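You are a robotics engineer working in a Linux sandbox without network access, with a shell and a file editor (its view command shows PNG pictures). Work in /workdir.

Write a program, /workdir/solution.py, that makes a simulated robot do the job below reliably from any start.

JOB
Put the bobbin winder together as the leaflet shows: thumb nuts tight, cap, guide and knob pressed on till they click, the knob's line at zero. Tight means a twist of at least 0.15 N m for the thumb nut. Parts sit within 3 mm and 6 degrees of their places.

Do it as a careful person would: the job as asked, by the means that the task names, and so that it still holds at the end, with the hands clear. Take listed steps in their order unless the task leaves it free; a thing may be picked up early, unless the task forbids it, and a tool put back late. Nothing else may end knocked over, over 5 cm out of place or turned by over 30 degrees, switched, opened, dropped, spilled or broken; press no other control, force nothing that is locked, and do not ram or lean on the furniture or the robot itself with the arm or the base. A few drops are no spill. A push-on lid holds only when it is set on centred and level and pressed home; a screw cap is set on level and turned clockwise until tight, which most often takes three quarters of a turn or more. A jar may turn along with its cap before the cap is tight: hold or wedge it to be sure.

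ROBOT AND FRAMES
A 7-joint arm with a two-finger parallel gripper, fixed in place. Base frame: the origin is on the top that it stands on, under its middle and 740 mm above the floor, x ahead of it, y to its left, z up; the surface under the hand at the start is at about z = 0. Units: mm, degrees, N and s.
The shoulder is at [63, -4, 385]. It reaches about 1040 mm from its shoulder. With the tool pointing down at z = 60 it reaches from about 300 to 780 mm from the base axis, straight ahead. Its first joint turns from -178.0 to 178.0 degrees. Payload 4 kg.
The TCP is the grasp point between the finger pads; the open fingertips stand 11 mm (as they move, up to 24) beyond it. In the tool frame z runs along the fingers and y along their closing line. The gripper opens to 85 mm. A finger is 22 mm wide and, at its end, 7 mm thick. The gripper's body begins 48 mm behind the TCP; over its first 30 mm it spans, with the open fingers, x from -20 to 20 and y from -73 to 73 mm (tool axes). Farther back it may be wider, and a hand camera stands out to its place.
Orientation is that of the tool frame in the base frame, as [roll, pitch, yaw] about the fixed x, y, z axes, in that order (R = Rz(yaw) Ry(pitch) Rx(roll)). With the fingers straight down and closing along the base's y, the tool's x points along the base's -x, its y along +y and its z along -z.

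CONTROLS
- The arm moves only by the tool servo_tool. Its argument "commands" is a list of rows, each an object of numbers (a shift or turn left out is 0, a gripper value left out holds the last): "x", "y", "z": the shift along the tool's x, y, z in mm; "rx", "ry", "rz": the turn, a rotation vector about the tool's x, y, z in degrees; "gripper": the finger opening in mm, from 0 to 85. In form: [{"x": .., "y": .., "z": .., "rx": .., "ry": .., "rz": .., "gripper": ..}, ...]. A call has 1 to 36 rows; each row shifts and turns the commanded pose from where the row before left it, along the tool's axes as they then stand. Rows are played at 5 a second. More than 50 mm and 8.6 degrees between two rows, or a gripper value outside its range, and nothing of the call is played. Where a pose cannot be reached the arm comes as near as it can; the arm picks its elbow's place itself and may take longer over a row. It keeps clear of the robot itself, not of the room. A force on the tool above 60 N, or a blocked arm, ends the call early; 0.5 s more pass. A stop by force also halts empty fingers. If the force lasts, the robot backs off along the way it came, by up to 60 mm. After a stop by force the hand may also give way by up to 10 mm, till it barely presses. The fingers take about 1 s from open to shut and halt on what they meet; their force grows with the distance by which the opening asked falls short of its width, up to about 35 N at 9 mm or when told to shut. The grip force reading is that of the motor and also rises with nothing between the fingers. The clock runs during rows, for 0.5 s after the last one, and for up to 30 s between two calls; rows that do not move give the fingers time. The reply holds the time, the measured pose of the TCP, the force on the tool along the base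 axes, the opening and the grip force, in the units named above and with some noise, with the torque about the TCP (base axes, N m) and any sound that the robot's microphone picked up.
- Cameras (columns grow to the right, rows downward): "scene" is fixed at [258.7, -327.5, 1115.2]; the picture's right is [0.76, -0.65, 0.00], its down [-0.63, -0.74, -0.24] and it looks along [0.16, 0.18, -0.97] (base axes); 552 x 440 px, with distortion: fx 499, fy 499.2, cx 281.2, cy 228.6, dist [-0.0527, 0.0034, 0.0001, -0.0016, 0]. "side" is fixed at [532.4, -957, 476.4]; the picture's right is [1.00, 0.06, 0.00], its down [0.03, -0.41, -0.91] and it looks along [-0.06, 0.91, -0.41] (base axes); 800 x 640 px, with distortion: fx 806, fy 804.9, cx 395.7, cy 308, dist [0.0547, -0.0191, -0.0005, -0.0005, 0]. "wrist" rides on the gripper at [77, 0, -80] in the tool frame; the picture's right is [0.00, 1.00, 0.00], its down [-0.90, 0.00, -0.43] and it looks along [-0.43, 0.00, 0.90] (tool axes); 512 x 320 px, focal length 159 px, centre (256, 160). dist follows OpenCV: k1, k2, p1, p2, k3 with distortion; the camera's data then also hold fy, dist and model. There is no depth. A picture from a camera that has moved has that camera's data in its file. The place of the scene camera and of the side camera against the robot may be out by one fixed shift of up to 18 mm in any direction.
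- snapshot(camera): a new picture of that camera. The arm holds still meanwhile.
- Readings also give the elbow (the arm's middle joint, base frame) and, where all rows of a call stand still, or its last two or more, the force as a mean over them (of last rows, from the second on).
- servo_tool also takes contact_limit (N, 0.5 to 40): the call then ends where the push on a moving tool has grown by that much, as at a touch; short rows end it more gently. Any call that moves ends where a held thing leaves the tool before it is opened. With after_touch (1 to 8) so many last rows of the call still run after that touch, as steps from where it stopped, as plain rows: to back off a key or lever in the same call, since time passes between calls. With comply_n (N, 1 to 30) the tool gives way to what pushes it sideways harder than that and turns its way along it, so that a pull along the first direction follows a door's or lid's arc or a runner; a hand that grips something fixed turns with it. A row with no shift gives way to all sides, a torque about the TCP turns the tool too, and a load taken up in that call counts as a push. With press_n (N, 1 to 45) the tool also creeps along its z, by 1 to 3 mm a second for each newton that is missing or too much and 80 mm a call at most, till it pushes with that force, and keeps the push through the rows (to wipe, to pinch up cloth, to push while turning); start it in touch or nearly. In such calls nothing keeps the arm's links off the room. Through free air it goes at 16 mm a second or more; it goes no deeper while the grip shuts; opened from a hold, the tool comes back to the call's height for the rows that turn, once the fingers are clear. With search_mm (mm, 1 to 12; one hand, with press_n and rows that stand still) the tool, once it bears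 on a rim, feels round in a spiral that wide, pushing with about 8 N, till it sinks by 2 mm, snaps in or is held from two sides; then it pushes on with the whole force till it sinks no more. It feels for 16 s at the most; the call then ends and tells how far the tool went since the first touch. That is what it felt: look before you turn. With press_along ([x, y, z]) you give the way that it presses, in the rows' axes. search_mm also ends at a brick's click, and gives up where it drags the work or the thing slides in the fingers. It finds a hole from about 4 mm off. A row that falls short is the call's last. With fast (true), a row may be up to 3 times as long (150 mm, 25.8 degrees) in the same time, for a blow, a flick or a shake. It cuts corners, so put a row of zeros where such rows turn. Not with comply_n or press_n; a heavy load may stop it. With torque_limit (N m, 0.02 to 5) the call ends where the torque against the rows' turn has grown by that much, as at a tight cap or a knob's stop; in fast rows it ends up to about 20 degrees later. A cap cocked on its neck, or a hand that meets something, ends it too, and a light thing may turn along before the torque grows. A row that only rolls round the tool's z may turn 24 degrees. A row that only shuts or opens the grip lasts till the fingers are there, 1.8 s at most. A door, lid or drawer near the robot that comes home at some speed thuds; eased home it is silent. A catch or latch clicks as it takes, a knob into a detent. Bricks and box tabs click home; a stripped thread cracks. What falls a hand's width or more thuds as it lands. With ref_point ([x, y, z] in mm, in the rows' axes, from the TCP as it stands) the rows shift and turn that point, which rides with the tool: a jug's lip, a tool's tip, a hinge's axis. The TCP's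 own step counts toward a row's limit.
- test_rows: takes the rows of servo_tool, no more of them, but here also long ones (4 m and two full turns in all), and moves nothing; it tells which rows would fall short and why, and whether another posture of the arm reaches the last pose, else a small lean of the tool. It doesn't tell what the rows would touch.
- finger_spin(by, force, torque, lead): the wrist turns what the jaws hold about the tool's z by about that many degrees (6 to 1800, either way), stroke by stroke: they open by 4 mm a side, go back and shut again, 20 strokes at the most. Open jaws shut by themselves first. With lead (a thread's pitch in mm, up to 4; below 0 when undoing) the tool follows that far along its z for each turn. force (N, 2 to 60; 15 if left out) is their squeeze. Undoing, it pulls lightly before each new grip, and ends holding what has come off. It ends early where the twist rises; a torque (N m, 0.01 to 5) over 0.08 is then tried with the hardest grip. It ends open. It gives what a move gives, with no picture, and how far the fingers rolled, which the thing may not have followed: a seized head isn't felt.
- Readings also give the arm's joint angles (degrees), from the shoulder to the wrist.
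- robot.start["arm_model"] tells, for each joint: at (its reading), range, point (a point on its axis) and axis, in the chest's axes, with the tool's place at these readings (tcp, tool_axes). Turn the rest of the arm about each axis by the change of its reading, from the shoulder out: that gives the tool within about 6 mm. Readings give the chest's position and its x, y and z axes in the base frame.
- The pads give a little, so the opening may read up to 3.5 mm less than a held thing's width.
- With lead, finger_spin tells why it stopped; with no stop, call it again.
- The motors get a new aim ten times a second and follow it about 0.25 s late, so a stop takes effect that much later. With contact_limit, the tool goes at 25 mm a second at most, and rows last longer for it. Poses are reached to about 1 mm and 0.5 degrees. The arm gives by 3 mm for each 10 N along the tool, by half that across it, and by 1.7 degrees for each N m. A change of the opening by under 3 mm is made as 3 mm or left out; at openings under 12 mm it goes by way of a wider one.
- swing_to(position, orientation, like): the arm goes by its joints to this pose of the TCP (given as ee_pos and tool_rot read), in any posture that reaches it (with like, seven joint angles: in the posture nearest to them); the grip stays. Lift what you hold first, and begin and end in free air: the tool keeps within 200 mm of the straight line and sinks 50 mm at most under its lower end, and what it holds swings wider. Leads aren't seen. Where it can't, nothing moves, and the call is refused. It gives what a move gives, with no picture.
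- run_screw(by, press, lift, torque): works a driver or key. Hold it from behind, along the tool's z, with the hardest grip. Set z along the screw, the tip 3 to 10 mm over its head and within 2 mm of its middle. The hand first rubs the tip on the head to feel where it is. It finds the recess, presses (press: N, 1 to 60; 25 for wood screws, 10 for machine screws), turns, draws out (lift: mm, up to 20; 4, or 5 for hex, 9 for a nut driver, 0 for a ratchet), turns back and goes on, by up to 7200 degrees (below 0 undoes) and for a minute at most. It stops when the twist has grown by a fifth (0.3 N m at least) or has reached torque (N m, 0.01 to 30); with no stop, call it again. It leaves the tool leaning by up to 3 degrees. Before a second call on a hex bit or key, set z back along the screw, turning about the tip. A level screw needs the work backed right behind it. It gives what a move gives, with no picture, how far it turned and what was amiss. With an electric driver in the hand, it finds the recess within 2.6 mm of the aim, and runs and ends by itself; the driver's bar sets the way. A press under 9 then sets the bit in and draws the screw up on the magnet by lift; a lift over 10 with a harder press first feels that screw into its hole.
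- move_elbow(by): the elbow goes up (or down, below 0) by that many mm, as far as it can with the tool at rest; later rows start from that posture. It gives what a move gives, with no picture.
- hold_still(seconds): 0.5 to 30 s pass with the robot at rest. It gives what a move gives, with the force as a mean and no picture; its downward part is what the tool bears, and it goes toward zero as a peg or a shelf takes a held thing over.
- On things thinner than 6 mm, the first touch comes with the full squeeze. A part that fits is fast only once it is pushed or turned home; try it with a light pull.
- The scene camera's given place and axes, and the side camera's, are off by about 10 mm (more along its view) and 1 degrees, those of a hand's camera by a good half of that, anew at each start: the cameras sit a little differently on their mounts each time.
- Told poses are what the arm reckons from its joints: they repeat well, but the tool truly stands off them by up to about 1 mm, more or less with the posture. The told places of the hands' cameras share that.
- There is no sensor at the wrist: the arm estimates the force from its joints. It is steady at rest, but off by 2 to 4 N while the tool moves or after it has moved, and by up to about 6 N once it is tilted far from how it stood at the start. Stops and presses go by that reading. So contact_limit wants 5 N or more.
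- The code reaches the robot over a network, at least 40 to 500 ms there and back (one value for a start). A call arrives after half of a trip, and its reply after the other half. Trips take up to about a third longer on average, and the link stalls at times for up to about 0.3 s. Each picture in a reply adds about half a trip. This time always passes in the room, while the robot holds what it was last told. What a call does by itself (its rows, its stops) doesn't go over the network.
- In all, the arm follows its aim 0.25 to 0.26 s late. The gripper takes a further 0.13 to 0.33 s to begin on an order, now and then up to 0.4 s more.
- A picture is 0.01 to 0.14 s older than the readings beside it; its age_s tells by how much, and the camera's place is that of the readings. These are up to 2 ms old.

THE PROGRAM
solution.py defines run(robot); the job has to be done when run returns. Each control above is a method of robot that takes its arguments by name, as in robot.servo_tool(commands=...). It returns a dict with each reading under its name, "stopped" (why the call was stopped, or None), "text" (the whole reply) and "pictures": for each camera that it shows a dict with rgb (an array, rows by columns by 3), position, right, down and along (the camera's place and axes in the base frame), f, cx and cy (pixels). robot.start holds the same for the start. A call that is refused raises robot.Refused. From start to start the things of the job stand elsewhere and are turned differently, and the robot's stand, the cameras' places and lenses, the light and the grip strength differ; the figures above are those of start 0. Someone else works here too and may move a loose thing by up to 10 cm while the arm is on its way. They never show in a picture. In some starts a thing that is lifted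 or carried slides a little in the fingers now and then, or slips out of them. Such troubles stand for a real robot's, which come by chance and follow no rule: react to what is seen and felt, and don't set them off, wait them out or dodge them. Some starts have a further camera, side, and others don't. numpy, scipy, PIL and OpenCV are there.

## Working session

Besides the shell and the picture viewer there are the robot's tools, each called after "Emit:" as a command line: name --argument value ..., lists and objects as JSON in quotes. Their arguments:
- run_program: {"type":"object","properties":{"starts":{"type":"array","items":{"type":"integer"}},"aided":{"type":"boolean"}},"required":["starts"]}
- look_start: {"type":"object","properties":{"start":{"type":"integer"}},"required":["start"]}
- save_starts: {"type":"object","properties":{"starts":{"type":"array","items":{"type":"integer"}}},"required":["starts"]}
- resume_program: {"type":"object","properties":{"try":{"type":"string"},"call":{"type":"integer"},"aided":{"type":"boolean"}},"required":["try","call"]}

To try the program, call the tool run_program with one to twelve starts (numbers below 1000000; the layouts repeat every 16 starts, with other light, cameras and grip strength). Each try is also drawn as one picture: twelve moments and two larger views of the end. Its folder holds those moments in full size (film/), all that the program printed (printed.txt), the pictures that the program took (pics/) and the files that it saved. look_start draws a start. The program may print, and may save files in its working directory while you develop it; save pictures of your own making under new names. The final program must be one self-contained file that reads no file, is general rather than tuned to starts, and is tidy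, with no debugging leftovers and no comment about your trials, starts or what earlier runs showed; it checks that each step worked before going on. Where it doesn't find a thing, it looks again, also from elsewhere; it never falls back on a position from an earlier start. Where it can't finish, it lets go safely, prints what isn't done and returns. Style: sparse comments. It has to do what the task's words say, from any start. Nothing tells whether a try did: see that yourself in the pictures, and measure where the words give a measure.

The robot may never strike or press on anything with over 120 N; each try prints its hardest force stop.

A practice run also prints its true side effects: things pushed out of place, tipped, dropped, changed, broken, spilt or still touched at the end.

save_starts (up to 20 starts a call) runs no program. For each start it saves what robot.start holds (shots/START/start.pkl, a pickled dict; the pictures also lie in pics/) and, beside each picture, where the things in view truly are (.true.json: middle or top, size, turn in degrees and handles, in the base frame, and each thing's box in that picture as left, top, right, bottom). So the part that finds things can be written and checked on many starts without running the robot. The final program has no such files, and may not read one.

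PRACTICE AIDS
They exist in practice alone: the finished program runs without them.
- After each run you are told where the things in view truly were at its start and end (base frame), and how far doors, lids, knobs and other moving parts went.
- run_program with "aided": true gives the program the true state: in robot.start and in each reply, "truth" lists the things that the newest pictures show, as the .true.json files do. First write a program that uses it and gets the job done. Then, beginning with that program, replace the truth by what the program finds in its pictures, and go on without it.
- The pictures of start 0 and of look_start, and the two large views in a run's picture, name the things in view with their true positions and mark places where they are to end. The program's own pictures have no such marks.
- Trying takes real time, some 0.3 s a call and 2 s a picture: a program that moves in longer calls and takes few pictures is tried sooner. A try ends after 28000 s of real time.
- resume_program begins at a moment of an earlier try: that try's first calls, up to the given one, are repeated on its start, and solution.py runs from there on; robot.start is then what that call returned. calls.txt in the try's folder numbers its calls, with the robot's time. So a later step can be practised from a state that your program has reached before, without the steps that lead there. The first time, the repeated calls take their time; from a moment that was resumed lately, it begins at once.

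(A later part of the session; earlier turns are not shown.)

```bash
cd /workdir && cat tail_dev.py build.py dv.sh ed.py off.py dg.py ck.py tc.sh lg.sh; cat t29.py t30.py; sed -n 1,60p dev.py
```

```text
import pickle,os,glob,time,traceback
np.set_printoptions(precision=2,suppress=True,linewidth=200)
AIM_ERROR=0.0; TRIES=10
DROP_P=0.0; DROP_KINDS=None; SKIP=True; DICE=np.random.default_rng(); DROPPED=set()
def maybe_drop(hand,joints):
    if not hand.holding or not JOB: return
    n=len(STEPS)-len(JOB[0].bench.steps); kind=STEPS[n].kind
    if n in DROPPED or DROP_KINDS and kind.name not in DROP_KINDS or DICE.random()>DROP_P: return
    DROPPED.add(n); q=hand.joints+(joints-hand.joints)*DICE.uniform(0.02,0.8); hand.swing(hand.arm.forward(q[None])[0][0],q)
    way=hand.arm.forward(joints[None])[0][0][:3,3]-hand.tool[:3,3]; way=way/norm(way)*min(12,norm(way)/5)
    rows=rows_through([shifted(hand.tool,way*i) for i in range(5)]); rows[0]['gripper']=float(min(85,hand.gap+8))
    print('   DROP',kind.name,'from',hand.holding.pose[:3,3].round()); hand.holding=None
    hand.call('servo_tool',commands=rows); raise Lost('dropped on purpose')
LOG=[]; JOB=[]; CALLS=open('trace.txt','w')
def trace(hand,name,a):
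    r=hand.reply; extra={k:v for k,v in a.items() if k not in('commands','position','orientation','like')}
    head=[l for l in r['text'].splitlines() if not l.startswith(('time:','ee_pos','tool_rot','contact_force','moment','finger_gap','gripper_force','joint angles','elbow','chest','joints allow','mean force','stopped'))]
    print(r['time'],name,len(a.get('commands',[])),extra,r['ee_pos'],'F',r['contact_force'],'M',r['moment'],'gap',r['finger_gap'],r['gripper_force'],str(r['stopped'])[:90],head,np.round(hand.joints).astype(int).tolist() if name=='swing_to' else '',file=CALLS,flush=True)
NAMES=dict(base='tension base',washer='felt washer',disc='tension disc',spring='tension spring',nut='thumb nut',collar='drive collar',bobbin='empty bobbin',lever='stop lever',pad='felt pad',holder='cone holder',cone='quilting thread cone',mast='square mast',bar='eyelet bar',cap='cap',guide='guide',knob='knob')
def truth_of(job,kind,pose):
    th=LOG[-1]['truth'] or []
    if isinstance(th,dict): th=th.get('things',[])
    c=apply(pose,kind.shape.middle); L=[t for t in th if NAMES[kind.name] in t['name'] and 'centre' in t and norm(np.subtract(t['centre'],c))<30]
    if not L: return ''
    t=min(L,key=lambda t:norm(np.subtract(t['centre'],c)))
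    return f"T{(job.hand.tool[:3,:3].T@np.subtract(t['centre'],c)).round(1)} tilt {t['tilt']}/{lean_of(pose):.0f}"
def keep(hand,reply):
    j=JOB[0]; picture=reply['pictures']['wrist']
    LOG.append(dict(truth=reply.get('truth'),taken=None if j.grasp is None else j.grasp.taken,picture=picture,tool=hand.tool,gap=hand.gap,time=hand.reply['time'],step=len(STEPS)-len(j.bench.steps),hold=None if j.grasp is None else j.grasp.hold))
def state_of(job):
    b=job.bench
    return dict(start=job.start0,time=job.hand.reply['time'],mount=job.hand.mount,camera=job.hand.camera,joints=job.hand.joints,tool=job.hand.tool,wood=job.hand.wood,home=job.scout.home,outline=b.outline,housing=b.housing,leaflet=b.leaflet,rack=b.rack,
      parts=[({k.name:v for k,v in p.options.items()},p.on,p.kind.name,p.fast) for p in b.parts],mounted=[(k.name,p) for k,p in b.mounted],done=len(STEPS)-len(b.steps))
def checkpoint(job):
    job.hand.wait(); s=state_of(job); pickle.dump(s,open(f"state_{s['time']:07.1f}.pkl",'wb'))
def restore(robot):
    t=robot.start['time']; folder=open('/workdir/resume.txt').read().strip()
    f=min(glob.glob(f'/workdir/runs/{folder}/state_*.pkl'),key=lambda f:abs(float(f[-11:-4])-t)); s=pickle.load(open(f,'rb')); print('resume',f,t)
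    class R: start=s['start']
    job=Job(R); h,b=job.hand,job.bench; h.robot=robot; h.note(robot.start); h.aim=h.tool; h.mount=s['mount']; h.view.pose=h.view.told@h.mount; job.start0=s['start']
    fill(job,s); return job
def fill(job,s):
    b=job.bench; b.outline,b.housing,b.leaflet,b.rack=s['outline'],s['housing'],s['leaflet'],s['rack']
    for o,r,n,fast in s['parts']:
        p=Part({KINDS[k]:v for k,v in o.items()},r); p.kind=KINDS[n]; p.fast=fast; b.parts.append(p)
    b.mounted=[(KINDS[k],p) for k,p in s['mounted']]; b.steps=STEPS[s['done']:]; b.surveyed=True
def run(robot):
    if robot.start['time']>0: job=restore(robot)
    else: job=Job(robot); job.start0=dict(robot.start)
    JOB.append(job); keep(job.hand,job.start0)
    import builtins; out=open('log.txt','w'); quiet=builtins.print
    def both(*a,**k):
        if 'file' in k: return quiet(*a,**k)
        quiet(*a,file=out,flush=True)
        if not str(a[0]).startswith('   ') and (not LOUD or 0): pass
    LOUD=False; globals()['print']=both
    while job.bench.steps:
        try: job.assemble()
        except Trouble as e:
            s=job.bench.steps[0]; print('END',e); quiet('END',s.kind.name,e)
            if not SKIP or not job.bench.surveyed: break
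            job.retire(); n=len(STEPS)-len(job.bench.steps)
            while job.bench.steps and np.allclose(job.bench.steps[0].seat[:2,3],s.seat[:2,3]): job.bench.steps.pop(0)
        except Exception: print(traceback.format_exc()); quiet(traceback.format_exc()[-600:]); break
    job.retire()
    quiet('left',len(job.bench.steps),'cpu',round(time.process_time()))
    pickle.dump((LOG,state_of(job)),open('views.pkl','wb'))
import glob,sys,re
def build(tail=None,final=False):
    s='\n\n'.join(open(f).read() for f in sorted(glob.glob('/workdir/src/*.py')))
    if final: s=''.join(l for l in s.splitlines(True) if '#DBG' not in l)
    if tail: s+=open(tail).read()
    compile(s,'solution.py','exec'); open('/workdir/solution.py','w').write(s); print(len(s.splitlines()),'lines')
if __name__=='__main__':
    a=sys.argv[1]
    build(None,True) if a=='final' else build(a)
#!/bin/bash
# dv.sh 'python settings' : dev build with overrides
cd /workdir; python build.py tail_dev.py; echo "$1" >> solution.py
def sub(f,a,b,n=1):
    f='/workdir/'+f if f.endswith('.py') else __import__('glob').glob(f'/workdir/src/{f}*')[0]
    s=open(f).read(); assert s.count(a)>=1,(f,a); open(f,'w').write(s.replace(a,b) if n==0 else s.replace(a,b,n))
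def span(f,a,b,new):
    """replace from a up to (not including) b; b None = end"""
    f='/workdir/'+f if f.endswith('.py') else __import__('glob').glob(f'/workdir/src/{f}*')[0]
    s=open(f).read(); i=s.index(a); j=len(s) if b is None else s.index(b,i+1); open(f,'w').write(s[:i]+new+s[j:])
"""offline job from a checkpoint"""
from dev import *
exec(open('/workdir/tail_dev.py').read().replace("open('trace.txt','w')","None"))
def job_at(run,t=None):
    folder=glob.glob(f'/workdir/runs/{run}')[0]
    if t is None: s=pickle.load(open(folder+'/views.pkl','rb'))[1]
    else: s=pickle.load(open(min(glob.glob(folder+'/state_*.pkl'),key=lambda f:abs(float(f[-11:-4])-t)),'rb'))
    class R: start=s['start']
    job=Job(R); h,b=job.hand,job.bench; h.mount=s['mount']; h.joints=s['joints']; h.tool=h.aim=s['tool']
    fill(job,s); return job
"""dg.py RUN [fail|drop] [maxlines]: digest of the steps with drops or failures"""
import sys,re,glob
mode=sys.argv[2] if len(sys.argv)>2 else 'fail'; most=int(sys.argv[3]) if len(sys.argv)>3 else 14
for f in sorted(glob.glob(f'/workdir/runs/{sys.argv[1]}/log.txt')):
    groups=[[]]; name=None
    for l in open(f).read().splitlines():
        m=re.match(r'([a-z]+) t \d',l)
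        if m and m[1]!=name: groups.append([]); name=m[1]
        groups[-1].append(l)
        if l.startswith('END'): groups.append([]); name=None
    for g in groups:
        bad=any(l.startswith(('END','Traceback')) for l in g); drop=any('DROP' in l or 'TROUBLE' in l for l in g)
        if mode=='sum':
            if drop or bad: print(f.split('/')[-2][4:],'FAIL' if bad else 'ok  ',[l for l in g if l[0]!=' '][0].split()[0],[re.sub(r' +',' ',l.split(' t ')[1].split(' tilt')[0]).replace('.0','').replace('.','')+'S'*('stage' in l) for l in g if re.match(r'[a-z]+ t \d',l)][1:4])
        elif bad if mode=='fail' else drop and not bad:
            g=[re.sub(r' +',' ',l).replace("'",'').replace('.0 ',' ')[:130] for l in g if not re.match(r'\s+(track|new|gone|measure(?!.*SLID)|refused)',l)]
            i=next((i for i,l in enumerate(g) if 'DROP' in l or 'TROUBLE' in l),0)
            print('==',f.split('/')[-2],g[0][:20]); print('\n'.join([l for l in g[i:] if 'on purpose' not in l][:most]))
"""ck.py RUN t: call number of the checkpoint nearest t"""
import sys,glob,re
run,t=sys.argv[1],float(sys.argv[2])
T=min((float(f[-11:-4]) for f in glob.glob(f'/workdir/runs/{run}/state_*.pkl')),key=lambda a:abs(a-t))
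open('/workdir/resume.txt','w').write(run)
L=[l for l in open(f'/workdir/runs/{run}/calls.txt') if 'hold_still' in l]
f=lambda l:float(re.search(r'(\d+\.?\d*) s',l)[1])
print(T,min(L,key=lambda l:abs(f(l)-T)).strip()[:80])
#!/bin/bash
# tc.sh RUN t0 t1
awk -v a=$2 -v b=$3 '$1>=a && $1<=b' /workdir/runs/$1/trace.txt | grep -v hold_still | sed "s/M \[[^]]*\]//; s/servo_tool//; s/'contact_limit'/cl/; s/; the commanded pose[^[]*//; s/the force on the tool changed by as much as was asked/FORCE/; s/None \[\]//; s/'press_along': \[[^]]*\]//; s/stopped in //" | cut -c1-${4:-140}
#!/bin/bash
# lg.sh RUN [from-pattern] [lines]
grep -v "track\|  new\|gone" /workdir/runs/$1/log.txt | sed -n "/${2:-.}/,\$p" | head -${3:-60} | cut -c1-${4:-170}
from off import *
from inhand import load
LOG,state=load('016_start7'); job=job_at('016_start7',234); JOB.append(job)
V=lambda *ts:[e['view']() for e in LOG if any(abs(e['time']-t)<1 for t in ts)]
k=KINDS['disc']; ims=[]
for t,p in((243,(703.7,117,24)),(489,(545.7,314.4,0))):
    v=V(t)[0]; pose=best_shift([v],k.shape,frame(p),level_grid(6,1))[0]
    pose,q=refine([v],k.shape,pose,(2,2,.5,0,0,0),(),(2,1.5,1,1),pivot=k.centre)
    print(t,pose[:3,3],q,colour_match(v,k,pose))
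    ims.append(draw(v,[(k.shape,pose)],6,(pose[:3,3],30)))
    for name in('plain','glare'):
        w=copy.copy(v); w.rgb=np.dstack([v.coloured(name)*255.]*3); ims.append(draw(w,[],6,(pose[:3,3],30)))
    u=v.project(pose[:3,3]).round().astype(int); print(v.rgb[u[1],u[0]:u[0]+20].astype(int).tolist())
mont(ims,'v/a.png',3)
from off import *
from inhand import load
LOG,state=load('017_start5'); job=job_at('017_start5',465); JOB.append(job)
k=KINDS['nut']; ims=[]; ims2=[]
E=[e for e in LOG if 495<e['time']<530]
for e in E:
    v=e['view'](); T=[t for t in e['truth'] or [] if t['name']=='thumb nut' and 'centre' in t and norm(np.subtract(t['centre'],[404,173,7]))<150]
    if not T: continue
    print(e['time'],T[0]['centre'],T[0]['tilt'],T[0].get('size'))
    c=np.array(T[0]['centre']); pose=frame(c+7*UP,turn([180,0,0]))
    pose=best_shift([v],k.shape,pose,level_grid(3,.5))[0]
    ims.append(draw(v,[],6,(c,24))); ims2.append(draw(v,[(k.shape,pose)],6,(c,24)))
n=min(6,len(ims)); mont(ims[:n]+ims2[:n],'v/a.png',n)
import glob,pickle
import numpy as np, cv2
np.set_printoptions(precision=2,suppress=True,linewidth=200)
def source(): return '\n\n'.join(open(f).read() for f in sorted(glob.glob('/workdir/src/*.py')))
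exec(compile(source(),'lib','exec'))
from mont import mont
def draw(view,items,scale=3,crop=None,others=()):
    im=cv2.resize(view.rgb[...,::-1].astype(np.uint8),None,fx=scale,fy=scale,interpolation=cv2.INTER_CUBIC)
    for shape,pose in items:
        o=Outline(view,shape,pose,others,1.5)
        if not len(o.points): continue
        t,w=o.find(pose,1); m=abs(o.misses(pose,t))
        for u,ww,mm in zip((o.pixels(pose)+.5)*scale-.5,w,m):
            cv2.circle(im,(int(u[0]*16),int(u[1]*16)),12,(0,255,0) if ww>0 and mm<.6 else (0,0,255),-1,cv2.LINE_AA,4)
    if crop is not None:
        u=view.project(np.array(crop[0],float)); h=crop[1]
        im=cv2.getRectSubPix(im,(2*h*scale,2*h*scale),tuple(float(a) for a in (np.round(u)*scale)))
    return im
def fit_dims(make,p0,data,sig=None,reaches=(3,2,1.5,1,1,1),verbose=True):
    """make(params, k)-> (shape,pose) for data item k=(view,others)"""
    names=list(p0); x=np.array([p0[n] for n in names],float); x0=x.copy()
    for reach in reaches:
        A=[];B=[];Wt=[]
        for k,(v,oth) in enumerate(data):
            sh,pose=make(dict(zip(names,x)),k); o=Outline(v,sh,pose,oth,1.5)
            if len(o.points)<4: continue
            t,w=o.find(pose,reach); r=o.misses(pose,t); eye=apply(inv(pose),v.eye)
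            def segs(s): return [(p.low,p.high) for p in s.pieces],s.marks
            # express each point by its nearest model segment
            def allsegs(s):
                a=[];b=[]
                for p in s.pieces:
                    a+=[p.high,p.low,p.low]; b+=[np.roll(p.high,-1,0),p.high,np.roll(p.low,-1,0)]
                for m in s.marks: a.append(m); b.append(np.roll(m,-1,0))
                return np.vstack(a),np.vstack(b)
            a,b=allsegs(sh); d=b-a; s=np.clip(((o.points[:,None]-a)*d).sum(-1)/np.maximum((d*d).sum(-1),1e-9),0,1)
            i=norm(a+s[...,None]*d-o.points[:,None],axis=-1).argmin(1); s=s[np.arange(len(i)),i][:,None]
            J=[]
            for j in range(len(x)):
                y=x.copy(); y[j]+=.05; s2,p2=make(dict(zip(names,y)),k); a,b=allsegs(s2)
                J.append((((v.project(apply(p2,a[i]*(1-s)+b[i]*s))-t)*o.normals).sum(1)-r)/.05)
            A.append(np.array(J).T);B.append(r);Wt.append(w)
        A=np.vstack(A);B=np.concatenate(B);Wt=np.concatenate(Wt); dx=np.zeros(len(x))
        for _ in range(5):
            w=Wt/(1+((B+A@dx)/(.3*reach))**2); H=A.T@(w[:,None]*A)+np.eye(len(x))*.05
            dx=-np.linalg.solve(H,A.T@(w*B)+.05*(x-x0))
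        x+=dx
    sd=np.sqrt(np.diag(inv(H)))*.3
    if verbose: print(' '.join(f'{n}={a:.2f}({s:.2f})' for n,a,s in zip(names,x,sd)),'| q %.2f med %.2f'%(np.mean((Wt>0)&(abs(B)<.6)),np.median(abs(B[Wt>0]))))
    return dict(zip(names,x))
```

```bash
cd /workdir && cat inhand.py; python dg.py '017*' sum; ./tc.sh 017_start5 490 540 120 | head -30
```

```text
from dev import *
import sys
def load(run):
    run=glob.glob(f'/workdir/runs/{run}')[0]; LOG,state=pickle.load(open(run+'/views.pkl','rb'))
    for e in LOG: e['view']=lambda e=e: View(e['picture'],state['camera'],state['mount'],e['tool'],e['gap'],state['wood'])
    return LOG,state
if __name__=='__main__':
    LOG,state=load(sys.argv[1]); rows=[]
    for step in map(int,sys.argv[2].split(',')):
        idx=[i for i,e in enumerate(LOG) if e['step']==step and e['hold'] is not None][:3]; kind=STEPS[step].kind
        hold=LOG[idx[0]]['hold']; ims=[]
        v=LOG[idx[0]-1]['view'](); c=apply(v.tool@hold,kind.centre)-4*v.tool[:3,2]*-1
        ims.append(draw(v,[],5,(c,28)))
        for k,i in enumerate(idx):
            v=LOG[i]['view'](); c=apply(v.tool@hold,kind.centre)
            if k==0: ims.append(draw(v,[],5,(c,28)))
            ims.append(draw(v,[(kind.shape,v.tool@hold)],5,(c,28)))
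        rows+=ims+[ims[0]*0]*(5-len(ims))
    mont(rows,'v/show.png',5)
start10 ok   disc ['3208 rack [423 264 25] lean 0', '5298 pin [ 233 -170 70] lean 0', '752 nothing [455 127 14] lean 0']
start10 ok   washer ['8427 nothing [454 211 14] lean 0']
start10 ok   spring ['933 nothing [132 -58 8] lean 0', '9455 nothing [132 -58 8] lean 0', '10464 nothing [ 295 -113 62] lean 0']
start10 ok   bobbin ['1401 nothing [ 243 -335 6] lean 0']
start10 ok   knob ['18517 nothing [325 364 8] lean 0', '19001 nothing [270 390 8] lean 0']
start10 FAIL mast ['21469 nothing [497 84 6] lean 90S', '21677 nothing [496 86 6] lean 90S', '2193 nothing [494 84 5] lean 90S']
start11 ok   washer ['2967 nothing [407 101 55] lean 0']
start11 ok   disc ['3898 rack [191 343 25] lean 0', '4801 nothing [468 22 55] lean 0', '4983 nothing [468 22 55] lean 0']
start11 ok   spring ['6861 nothing [130 544 8] lean 0']
start11 ok   nut ['7663 nothing [158 222 9] lean 0', '8048 pin [424 29 106] lean 1']
start11 ok   collar ['10426 nothing [ 540 -166 5] lean 0']
start11 ok   lever ['12001 nothing [ 368 -146 5] lean 0']
start11 FAIL nut ['12727 nothing [565 -76 9] lean 0', '1317 pin [533 -13 81] lean 0', '17002 pin [532 -12 80] lean 0']
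start11 ok   guide ['39688 nothing [ 481 -241 7] lean 90']
start11 ok   knob ['40634 nothing [ 57 427 8] lean 0']
start11 ok   pad ['41681 nothing [507 173 4] lean 0']
start11 FAIL mast ['43692 nothing [503 163 6] lean 90S', '43888 nothing [504 161 6] lean 90S', '44051 nothing [499 161 6] lean 90S']
start12 FAIL spring ['4283 nothing [495 107 10] lean 90S', '4788 nothing [420 391 10] lean 90S', '5278 nothing [420 390 10] lean 90S']
start12 FAIL nut ['8419 nothing [147 294 9] lean 0']
start12 ok   guide ['10597 nothing [ 578 -255 7] lean 90']
start12 FAIL knob ['12191 nothing [312 27 8] lean 0', '12304 nothing [313 26 10] lean 180S', '12555 nothing [313 31 14] lean 90S']
start12 FAIL pad ['21903 nothing [ 278 -221 4] lean 0', '25029 nothing [ 213 -177 27] lean 90S', '27172 nothing [ 280 -220 4] lean 0']
start12 FAIL mast ['35079 nothing [418 314 6] lean 90S', '38093 nothing [456 87 6] lean 90']
start15 ok   washer ['3261 nothing [ 339 -127 1] lean 0', '3568 rack [367 62 25] lean 0']
start15 FAIL disc ['5111 nothing [ 195 -204 55] lean 0', '5387 rack [366 122 25] lean 0', '5933 nothing [ 196 -205 55] lean 0']
start15 FAIL collar ['778 nothing [468 -31 14] lean 90S', '7919 nothing [470 -36 5] lean 0', '8055 nothing [475 -35 14] lean 90S']
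start15 ok   lever ['1244 nothing [ 346 -113 5] lean 0', '13304 nothing [ 344 -111 38] lean 80S', '13651 nothing [ 340 -114 38] lean 80S']
start15 ok   nut ['17708 nothing [ 379 -528 9] lean 0', '18228 pin [ 57 -285 91] lean 5']
start15 ok   guide ['20746 nothing [ 179 -474 7] lean 90']
start15 ok   pad ['22766 nothing [ 326 -255 4] lean 0']
start5 ok   base ['2316 pin [511 -36 58] lean 0']
start5 FAIL nut ['5095 nothing [404 172 9] lean 0', '5428 pin [512 -36 97] lean 0', '8843 pin [512 -36 98] lean 0']
start5 ok   bobbin ['23219 nothing [ 499 -258 6] lean 0']
start5 ok   guide ['30903 nothing [ 390 -328 7] lean 90', '3127 nothing [ 452 -478 7] lean 90S', '3160 nothing [ 360 -360 7] lean 90']
start5 ok   knob ['32954 nothing [330 370 10] lean 180S', '33302 nothing [360 355 10] lean 180S', '3372 nothing [324 309 8] lean 0']
start5 ok   pad ['34635 nothing [349 104 4] lean 0']
start5 FAIL mast ['36372 nothing [389 338 6] lean 90S']
start6 ok   base ['2249 nothing [352 298 5] lean 0']
start6 FAIL disc ['3792 rack [243 301 25] lean 0', '4406 pin [637 -59 69] lean 0', '6688 pin [637 -59 70] lean 0']
start6 ok   nut ['13894 nothing [290 23 9] lean 0', '1427 pin [525 -29 89] lean 0', '14368 nothing [ 713 -306 9] lean 0S']
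start6 ok   guide ['1847 nothing [ 557 -340 7] lean 90']
start6 FAIL knob ['19489 nothing [139 261 8] lean 0', '1981 nothing [136 261 8] lean 0', '19895 nothing [136 261 8] lean 0']
start6 ok   pad ['21341 nothing [382 67 4] lean 0', '21649 nothing [458 45 4] lean 0', '22558 nothing [ 359 -359 4] lean 0']
start6 ok   mast ['24843 nothing [589 75 6] lean 90S', '25706 nothing [ 326 -346 6] lean 90']
start6 ok   bar ['26801 nothing [ 449 -269 13] lean 0', '27158 nothing [ 449 -270 13] lean 0']
start7 ok   washer ['2293 nothing [577 200 1] lean 0']
start7 FAIL washer ['4521 nothing [379 315 55] lean 0', '4801 nothing [379 315 55] lean 0', '5006 nothing [375 315 55] lean 0']
start7 ok   guide ['10554 nothing [ 58 488 7] lean 90']
start7 ok   holder ['13137 nothing [613 416 12] lean 94S', '13698 nothing [241 417 12] lean 94']
start7 FAIL bar ['15522 nothing [423 114 13] lean 0', '15673 nothing [426 115 13] lean 0', '1587 nothing [421 114 13] lean 0']
start9 ok   washer ['2901 rack [288 265 25] lean 0']
start9 ok   disc ['3886 rack [246 308 25] lean 0', '13332 pin [394 -70 71] lean 14']
start9 FAIL washer ['13864 nothing [425 82 1] lean 0', '14245 nothing [433 83 1] lean 0', '14448 nothing [433 83 1] lean 0']
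start9 FAIL collar ['15501 nothing [ 220 -105 4] lean 0', '15568 nothing [ 226 -109 14] lean 90S', '15719 nothing [ 219 -107 5] lean 0']
start9 ok   guide ['21243 nothing [ 532 -381 7] lean 90S', '21377 nothing [ 533 -381 7] lean 90S', '21593 nothing [ 533 -382 7] lean 90S']
start9 FAIL pad []
start9 FAIL bar ['25764 nothing [ 428 -353 13] lean 180S', '25881 nothing [ 434 -351 13] lean 0', '25981 nothing [ 440 -352 13] lean 0']
491.1  3 {cl: 8} [183.7, 79.6, 29.8] F [-0.1, 1.5, 2.4]  gap 40.0 0.1  
492.5  1 {} [183.7, 79.6, 29.8] F [-0.5, 1.0, 2.7]  gap 24.8 43.3  
493.4  2 {cl: 15} [183.0, 78.8, 34.5] F [-0.9, -0.8, 0.2]  gap 24.8 44.3  
495.2  6 {} [210.8, 105.7, 99.7] F [0.8, -1.6, 0.6]  gap 24.8 43.6  
500.4 swing_to 0 {} [342.4, 140.1, 103.9] F [-2.3, 0.2, 0.1]  gap 24.8 44.2  [42, 38, 20, 130, -37, 19, -82]
501.8  4 {} [387.5, 132.9, 121.0] F [-1.8, -0.2, 0.6]  gap 32.8 0.0  
503.2  1 {} [387.2, 132.9, 120.7] F [-1.9, 0.1, 0.7]  gap 60.8 0.0  
511.2  1 {} [387.2, 132.9, 120.7] F [-1.9, 0.1, 0.7]  gap 39.6 0.1  
514.8 swing_to 0 {} [419.1, 168.2, 102.6] F [-0.7, -0.1, 1.5]  gap 39.6 0.1  [21, 44, 1, 108, -11, 36, -26]
520.0  16 {cl: 8} [409.1, 173.4, 32.2] F [-0.7, -1.9, 2.0]  gap 39.6 0.0  
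522.3  3 {cl: 8} [409.6, 173.3, 28.2] F [-0.9, -0.2, 2.1]  gap 39.6 0.1  
523.7  1 {} [409.5, 173.3, 28.1] F [-0.8, -0.2, 3.0]  gap 24.8 43.8  
524.7  2 {cl: 15} [409.8, 173.3, 32.7] F [0.2, 0.2, 0.5]  gap 24.8 44.3  
526.5  6 {} [421.6, 170.0, 107.2] F [-0.9, -1.8, 0.1]  gap 24.8 44.1  
530.0 swing_to 0 {} [515.6, -37.5, 158.7] F [0.3, 1.6, 1.5]  gap 24.8 43.7  [-5, 44, 1, 92, -2, 54, -4]
532.6  4 {cl: 8} [514.5, -36.1, 142.4] F [0.6, 1.6, 1.0]  gap 24.8 44.2  
535.1  3 {cl: 8} [514.5, -36.5, 136.2] F [-0.7, 0.9, 1.0]  gap 24.8 44.8  
536.9  6 {cl: 6} [516.1, -37.2, 127.6] F [1.2, 0.6, 2.9]  gap 24.8 43.7  
537.8  2 {cl: 6} [516.3, -37.0, 126.4] F [1.4, 0.3, 3.3]  gap 24.8 43.8  
539.0  1 {} [515.1, -36.8, 125.8] F [-0.6, -0.5, 0.9]  gap 35.6 0.0  
```

```bash
cd /workdir && python dg.py '017_start6' fail 26; python dg.py '017_start15' fail 16 | tail -18; python dg.py '017_start9' fail 12 | tail -42
```

```text
== 017_start6 disc t 335.3 rack [3
 TROUBLE 403.9 the part slipped out of the fingers
 on pin 0.62 [-0. -0. -3.3] | 0.62 [-0. 0. -3.2] 2 False T[-0.4 -0. -0.4] tilt 0/0
disc t 440.6 pin [637. -59. 69.] lean 0 tilt 0 cost 0.3 
 review {disc: 0.0} [637.3 -59.3 68.7]
 review {disc: 0.0} [637.3 -59.3 68.7]
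 on pin 0.62 [ 0.1 -0.3 -1.8] | 0.62 [ 0.1 -0.3 -1.9] 1 False T[-0.5 0. 1.1] tilt 0/0
disc t 668.8 pin [637. -59. 70.] lean 0 tilt 0 cost 0 
 review {disc: 0.0} [637.4 -59. 70.1]
 review {disc: 0.0} [637.4 -59. 70.1]
 on pin 0.69 [-0.2 -0.1 -1.9] | 0.67 [-0.3 -0. -0.6] 6 False T[-0.4 0.5 0.9] tilt 0/0
disc t 904.2 pin [637. -59. 70.] lean 0 tilt 0 cost 0 
 review {disc: 0.0} [637.5 -59.3 70. ]
 review {disc: 0.0} [637.5 -59.3 70. ]
 TROUBLE 927.7 there is no way to take it
 on pin 0.62 [-0.2 0.2 -1.3] | 0.79 [-0.1 0.2 -1.3] 9 False T[-0.5 -0.4 1.6] tilt 0/0
disc t 1094.9 pin [637. -60. 71.] lean 9 tilt 10 cost 0.2 
 review {disc: 0.76} [637.1 -57.8 70.6]
 near 0.67 [ 0.7 0.1 -0.1] 69.1 T[-1.7 0.6 1.3] tilt 0/9
 TROUBLE 1110.7 the part is not between the fingers
disc t 1115.4 pin [637. -58. 71.] lean 9 tilt 10 cost 0.2 
 review {disc: 0.88} [638.1 -59.8 70.6]
 near 0.91 [ 0. -0.7 -0.2] 68.9 T[-1.9 0.9 1. ] tilt 0/9
 TROUBLE 1134.8 the part is not between the fingers
disc t 1139.5 pin [638. -60. 71.] lean 9 tilt 10 cost 0.4 
 review {disc: 0.8} [636.4 -58.3 70.6]
 near 0.89 [-0.4 -0.9 -0. ] 69.1 T[-1.5 0.3 1.3] tilt 0/9
== 017_start6 knob t 1905.6 nothin
 DROP knob from [ 689. -123. 131.]
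knob t 1948.9 nothing [139. 261. 8.] lean 0 tilt 10 cost 1.2 
 review {spring: 0.74, collar: 0.37, bobbin: 0.4, guide: 0.05, knob: 0.42} [135.9 261. 7.8]
 near 0.36 [-0.1 0. 0.1] -0.2 
 TROUBLE 1976.4 the part is not between the fingers
knob t 1981 nothing [136. 261. 8.] lean 0 tilt -30 cost 1.5 
 TROUBLE 1982.2 no free way there
knob t 1989.5 nothing [136. 261. 8.] lean 0 tilt 30 cost 2.4 
 review {spring: 0.85, collar: 0.41, bobbin: 0.24, guide: 0.04, knob: 0.42} [138.7 265.9 7.8]
knob t 1996.5 nothing [139. 266. 8.] lean 0 tilt -10 cost 3.6 
 review {spring: 0.79, collar: 0.38, bobbin: 0.08, guide: 0.28, knob: 0.34} [133.4 266.3 8. ]
knob t 2017.5 nothing [135. 260. 14.] lean 90 tilt 0 cost 2.7 stage
 TROUBLE 2039.2 no free way there
knob t 2042.4 nothing [135. 260. 14.] lean 90 tilt -20 cost 4.3 stage
 review {spring: 0.84, collar: 0.49, bobbin: 0.13, guide: 0.31, knob: 0.46} [135.9 259.9 14.3]
knob t 2055.4 nothing [136. 261. 14.] lean 90 tilt 40 cost 3.7 stage
 review {spring: 0.78, collar: 0.39, bobbin: 0.06, guide: 0.07, knob: 0.34} [141.1 261.1 14.3]
knob t 2069 nothing [139. 265. 8.] lean 0 tilt -10 cost 3.4 
 review {spring: 0.8, collar: 0.52, bobbin: 0.09, guide: 0.13, knob: 0.35} [132.5 265.8 8.1]
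knob t 2084 nothing [135. 260. 14.] lean 90 tilt -20 cost 4.4 stage
 review {spring: 0.81, collar: 0.46, bobbin: 0.17, guide: 0.31, knob: 0.55} [135.9 260.2 14.3]
 near 0.5 [-0.4 0.3 -0.1] 14.2 
 TROUBLE 2099.4 the part is not between the fingers
END it does not go home
disc t 593.3 nothing [ 196. -205. 55.] lean 0 tilt 20 cost 0.5 
== 017_start15 collar t 739.7 nothi
 DROP collar from [ 83. -274. 110.]
collar t 778 nothing [468. -31. 14.] lean 90 tilt 40 cost 0.8 stage
 review {spring: 0.74, collar: 0.33, bobbin: 0.37, knob: 0.39, pad: 0.13} [462.9 -30.6 14.1]
collar t 791.9 nothing [470. -36. 5.] lean 0 tilt -20 cost 0.4 
 review {spring: 0.72, collar: 0.41, bobbin: 0.46, knob: 0.37, pad: 0.1} [463.1 -35.1 4.7]
collar t 805.5 nothing [475. -35. 14.] lean 90 tilt 40 cost 0.6 stage
 review {spring: 0.73, collar: 0.26, bobbin: 0.38, knob: 0.39, pad: 0.16} [469.7 -36.1 14.1]
collar t 819 nothing [469. -37. 5.] lean 0 tilt -20 cost 0.4 
 review {spring: 0.72, collar: 0.42, bobbin: 0.38, knob: 0.3, pad: 0.16} [464.4 -35.4 4.7]
collar t 833.1 nothing [475. -35. 14.] lean 90 tilt 40 cost 0.6 stage
 review {spring: 0.74, collar: 0.28, bobbin: 0.39, knob: 0.39, pad: 0.16} [468.5 -34.3 14. ]
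collar t 846.8 nothing [469. -37. 5.] lean 0 tilt -20 cost 0.4 
 review {spring: 0.76, collar: 0.4, bobbin: 0.48, knob: 0.34, pad: 0.13} [462.3 -36. 4.7]
 TROUBLE 860.7 there is no way to take it
collar t 864.7 nothing [474. -35. 14.] lean 90 tilt 40 cost 0.6 stage
 review {spring: 0.78, collar: 0.25, bobbin: 0.34, knob: 0.37, pad: 0.2} [469.8 -36.2 14.1]
 TROUBLE 1439.8 the part is not between the fingers
washer t 1444.8 nothing [433. 83. 1.] lean 0 tilt -30 cost 1.5 
 review {washer: 0.86, lever: 0.02} [436.8 79.8 1.3]
== 017_start9 collar t 1508.6 noth
 DROP collar from [ 454. -132. 139.]
collar t 1550.1 nothing [ 220. -105. 4.] lean 0 tilt -30 cost 0.6 
 review {spring: 0.72, collar: 0.29, bobbin: 0.36, guide: 0.22, knob: 0.3} [ 217.5 -107.5 4.5]
collar t 1556.8 nothing [ 226. -109. 14.] lean 90 tilt 50 cost 1.6 stage
 review {spring: 0.68, collar: 0.31, bobbin: 0.24, guide: 0.03, knob: 0.35} [ 227.5 -103.8 14.3]
collar t 1571.9 nothing [ 219. -107. 5.] lean 0 tilt -30 cost 0.6 
 review {spring: 0.7, collar: 0.28, bobbin: 0.26, guide: 0.35, knob: 0.16, pad: 0.04} [ 218.2 -107.7 4.7]
collar t 1587.4 nothing [ 234. -114. 14.] lean 90 tilt 30 cost 0.8 stage
 review {spring: 0.82, collar: 0.21, bobbin: 0.11, guide: 0.04, knob: 0.36, pad: 0.08} [ 230.1 -108. 14.2]
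collar t 1599 nothing [ 218. -105. 5.] lean 0 tilt -30 cost 0.6 
 review {spring: 0.73, collar: 0.33, bobbin: 0.29, guide: 0.37, knob: 0.23, pad: 0.03} [ 217.2 -106.8 4.7]
 near 0.34 [-0.4 0.1 -0.1] -0.1 
== 017_start9 pad t 2348.2 nothing
 DROP pad from [407. 129. 142.]
 seek pad {upright: (0.0, False), lying: (0.16, [400.0, 155.0, 27.0])}
 seek pad {upright: (0.0, False), lying: (0.15, [402.0, 155.0, 27.0])}
 seek pad {upright: (0.0, False), lying: (0.13, [401.0, 155.0, 27.0])}
 seek pad {upright: (0.0, False), lying: (0.13, [400.0, 155.0, 27.0])}
 seek pad {upright: (0.0, False), lying: (0.18, [401.0, 155.0, 27.0])}
 seek pad {upright: (0.0, False), lying: (0.13, [403.0, 153.0, 27.0])}
 TROUBLE 2408.8 there is no way to take it
 seek pad {upright: (0.0, False), lying: (0.15, [402.0, 155.0, 27.0])}
 seek pad {upright: (0.0, False), lying: (0.16, [402.0, 155.0, 27.0])}
 seek pad {upright: (0.0, False), lying: (0.13, [400.0, 155.0, 27.0])}
 seek pad {upright: (0.0, False), lying: (0.15, [401.0, 155.0, 27.0])}
== 017_start9 bar t 2533.7 nothing
 DROP bar from [ 512. -345. 42.]
 seek bar {upright: (0.28, [434.0, -351.0, 13.0]), inverted: (0.3, [428.0, -353.0, 13.0]), lying: (0.05, [426.0, -356.0, 71.0])}
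bar t 2576.4 nothing [ 428. -353. 13.] lean 180 tilt 40 cost 0.7 stage
 review {bar: 0.36} [ 428.6 -352.9 13.2]
bar t 2588.1 nothing [ 434. -351. 13.] lean 0 tilt 0 cost 0 
 review {bar: 0.3} [ 431.4 -354.2 13.3]
bar t 2598.1 nothing [ 440. -352. 13.] lean 0 tilt 0 cost 0 
 review {bar: 0.22} [ 439.5 -350.1 13.4]
bar t 2603.5 nothing [ 433. -354. 13.] lean 0 tilt 0 cost 0 
 review {bar: 0.36} [ 429.4 -352.9 13.3]
 TROUBLE 2614.1 the fingers met something
bar t 2618.2 nothing [ 429. -353. 13.] lean 0 tilt -10 cost 0.7 
```

```bash
cd /workdir && for f in runs/0*/trace.txt; do grep -H "left the tool" $f | cut -c1-110 | sed 's/runs.//; s/trace.txt://; s/F \[.*//' ; done; for f in runs/0*/log.txt runs/0*/printed.txt; do awk -v f=$f '/^[a-z]+ t [0-9]/{k=$1} /slipped out|no longer seen/{print f,k,$2}' $f; done | sed 's/runs.//'
```

```text
011_start3/1222.4 servo_tool 4 {} [421.0, 359.2, 106.0] 
013_start3/314.5 servo_tool 4 {} [443.2, -117.6, 153.7] 
014_start3/908.0 servo_tool 5 {} [708.7, -126.5, 107.7] 
014_start3/935.0 swing_to 0 {} [651.4, -124.2, 123.5] 
014_start8/1241.6 servo_tool 2 {'contact_limit': 15} [194.7, -64.9, 29.3] 
014_start8/1263.2 servo_tool 2 {'contact_limit': 15} [227.7, -97.6, 29.7] 
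014_start8/1298.2 servo_tool 7 {'contact_limit': 6} [413.0, -169.3, 133.7] 
016_start1/1306.4 servo_tool 5 {'press_n': 8, 'press_along': [0.3469356515732558, 0.00163692416
016_start12/447.7 swing_to 0 {} [191.5, 317.4, 261.2] 
016_start13/1348.6 servo_tool 5 {'press_n': 8, 'press_along': [0.355106962408137, -0.0016315777
016_start13/1490.3 servo_tool 5 {} [455.4, 162.5, 152.6] 
016_start2/1256.5 servo_tool 2 {'contact_limit': 15} [523.0, -15.2, 29.0] 
016_start4/521.0 servo_tool 6 {} [218.9, 15.8, 91.8] 
016_start6/1404.5 servo_tool 5 {'press_n': 8, 'press_along': [0.34202014332566866, -0.003280139
016_start6/1405.8 servo_tool 3 {} [643.9, -184.3, 167.0] 
016_start7/272.7 swing_to 0 {} [525.9, 306.1, 146.2] 
016_start7/4464.2 swing_to 0 {} [474.9, 340.8, 172.8] 
016_start7/4956.2 swing_to 0 {} [327.4, 387.5, 132.0] 
017_start11/566.9 servo_tool 1 {} [468.0, 21.7, 82.9] 
017_start11/4187.0 servo_tool 1 {} [510.2, 175.1, 22.4] 
017_start12/568.5 servo_tool 6 {} [384.3, 343.2, 90.4] 
017_start12/1738.7 servo_tool 1 {} [243.2, 54.0, 24.3] 
017_start12/3330.2 swing_to 0 {} [410.9, 96.1, 259.7] 
017_start15/673.9 servo_tool 1 {} [208.6, -197.8, 82.3] 
017_start15/704.1 servo_tool 1 {} [199.0, -207.8, 83.1] 
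017_start15/729.5 servo_tool 1 {} [203.2, -201.3, 83.1] 
017_start5/2313.9 swing_to 0 {} [489.2, -185.4, 169.4] 
017_start5/3322.2 swing_to 0 {} [351.6, 358.8, 75.4] 
017_start5/3351.1 swing_to 0 {} [368.4, 372.6, 76.6] 
017_start6/2099.4 servo_tool 1 {} [140.9, 256.3, 40.1] 
017_start6/2123.6 servo_tool 2 {'contact_limit': 15} [374.5, 68.9, 29.7] 
017_start6/2125.1 servo_tool 6 {} [395.6, 74.5, 87.4] 
017_start9/1439.8 servo_tool 1 {} [433.5, 83.6, 29.1] 
017_start9/1493.3 servo_tool 1 {'contact_limit': 15} [433.7, 80.5, 29.9] 
018_start15/345.9 servo_tool 1 {} [338.9, -126.7, 27.0] 
018_start15/347.2 servo_tool 5 {} [338.9, -126.9, 31.7] 
018_start15/379.0 servo_tool 4 {} [335.9, -122.6, 32.4] 
018_start15/523.3 servo_tool 1 {} [332.5, -119.6, 28.9] 
013_start3/log.txt disc 313.0
014_start3/log.txt nut 908.0
014_start3/log.txt nut 935.0
014_start8/log.txt pad 1241.6
014_start8/log.txt pad 1263.2
014_start8/log.txt pad 1298.2
016_start1/log.txt pad 1306.4
016_start12/log.txt nut 447.7
016_start13/log.txt pad 1348.6
016_start13/log.txt cone 1490.3
016_start2/log.txt pad 1256.5
016_start4/log.txt nut 521.0
016_start6/log.txt pad 1404.5
016_start7/log.txt disc 272.7
016_start7/log.txt disc 4464.2
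016_start7/log.txt disc 4956.2
017_start12/log.txt spring 568.5
017_start12/log.txt mast 3330.2
017_start15/log.txt washer 343.9
017_start5/log.txt bobbin 2313.9
017_start5/log.txt knob 3322.2
017_start5/log.txt knob 3351.1
017_start6/log.txt disc 403.9
017_start6/log.txt nut 1597.0
017_start6/log.txt pad 2125.1
017_start9/log.txt washer 1414.4
017_start9/log.txt washer 1493.3
```

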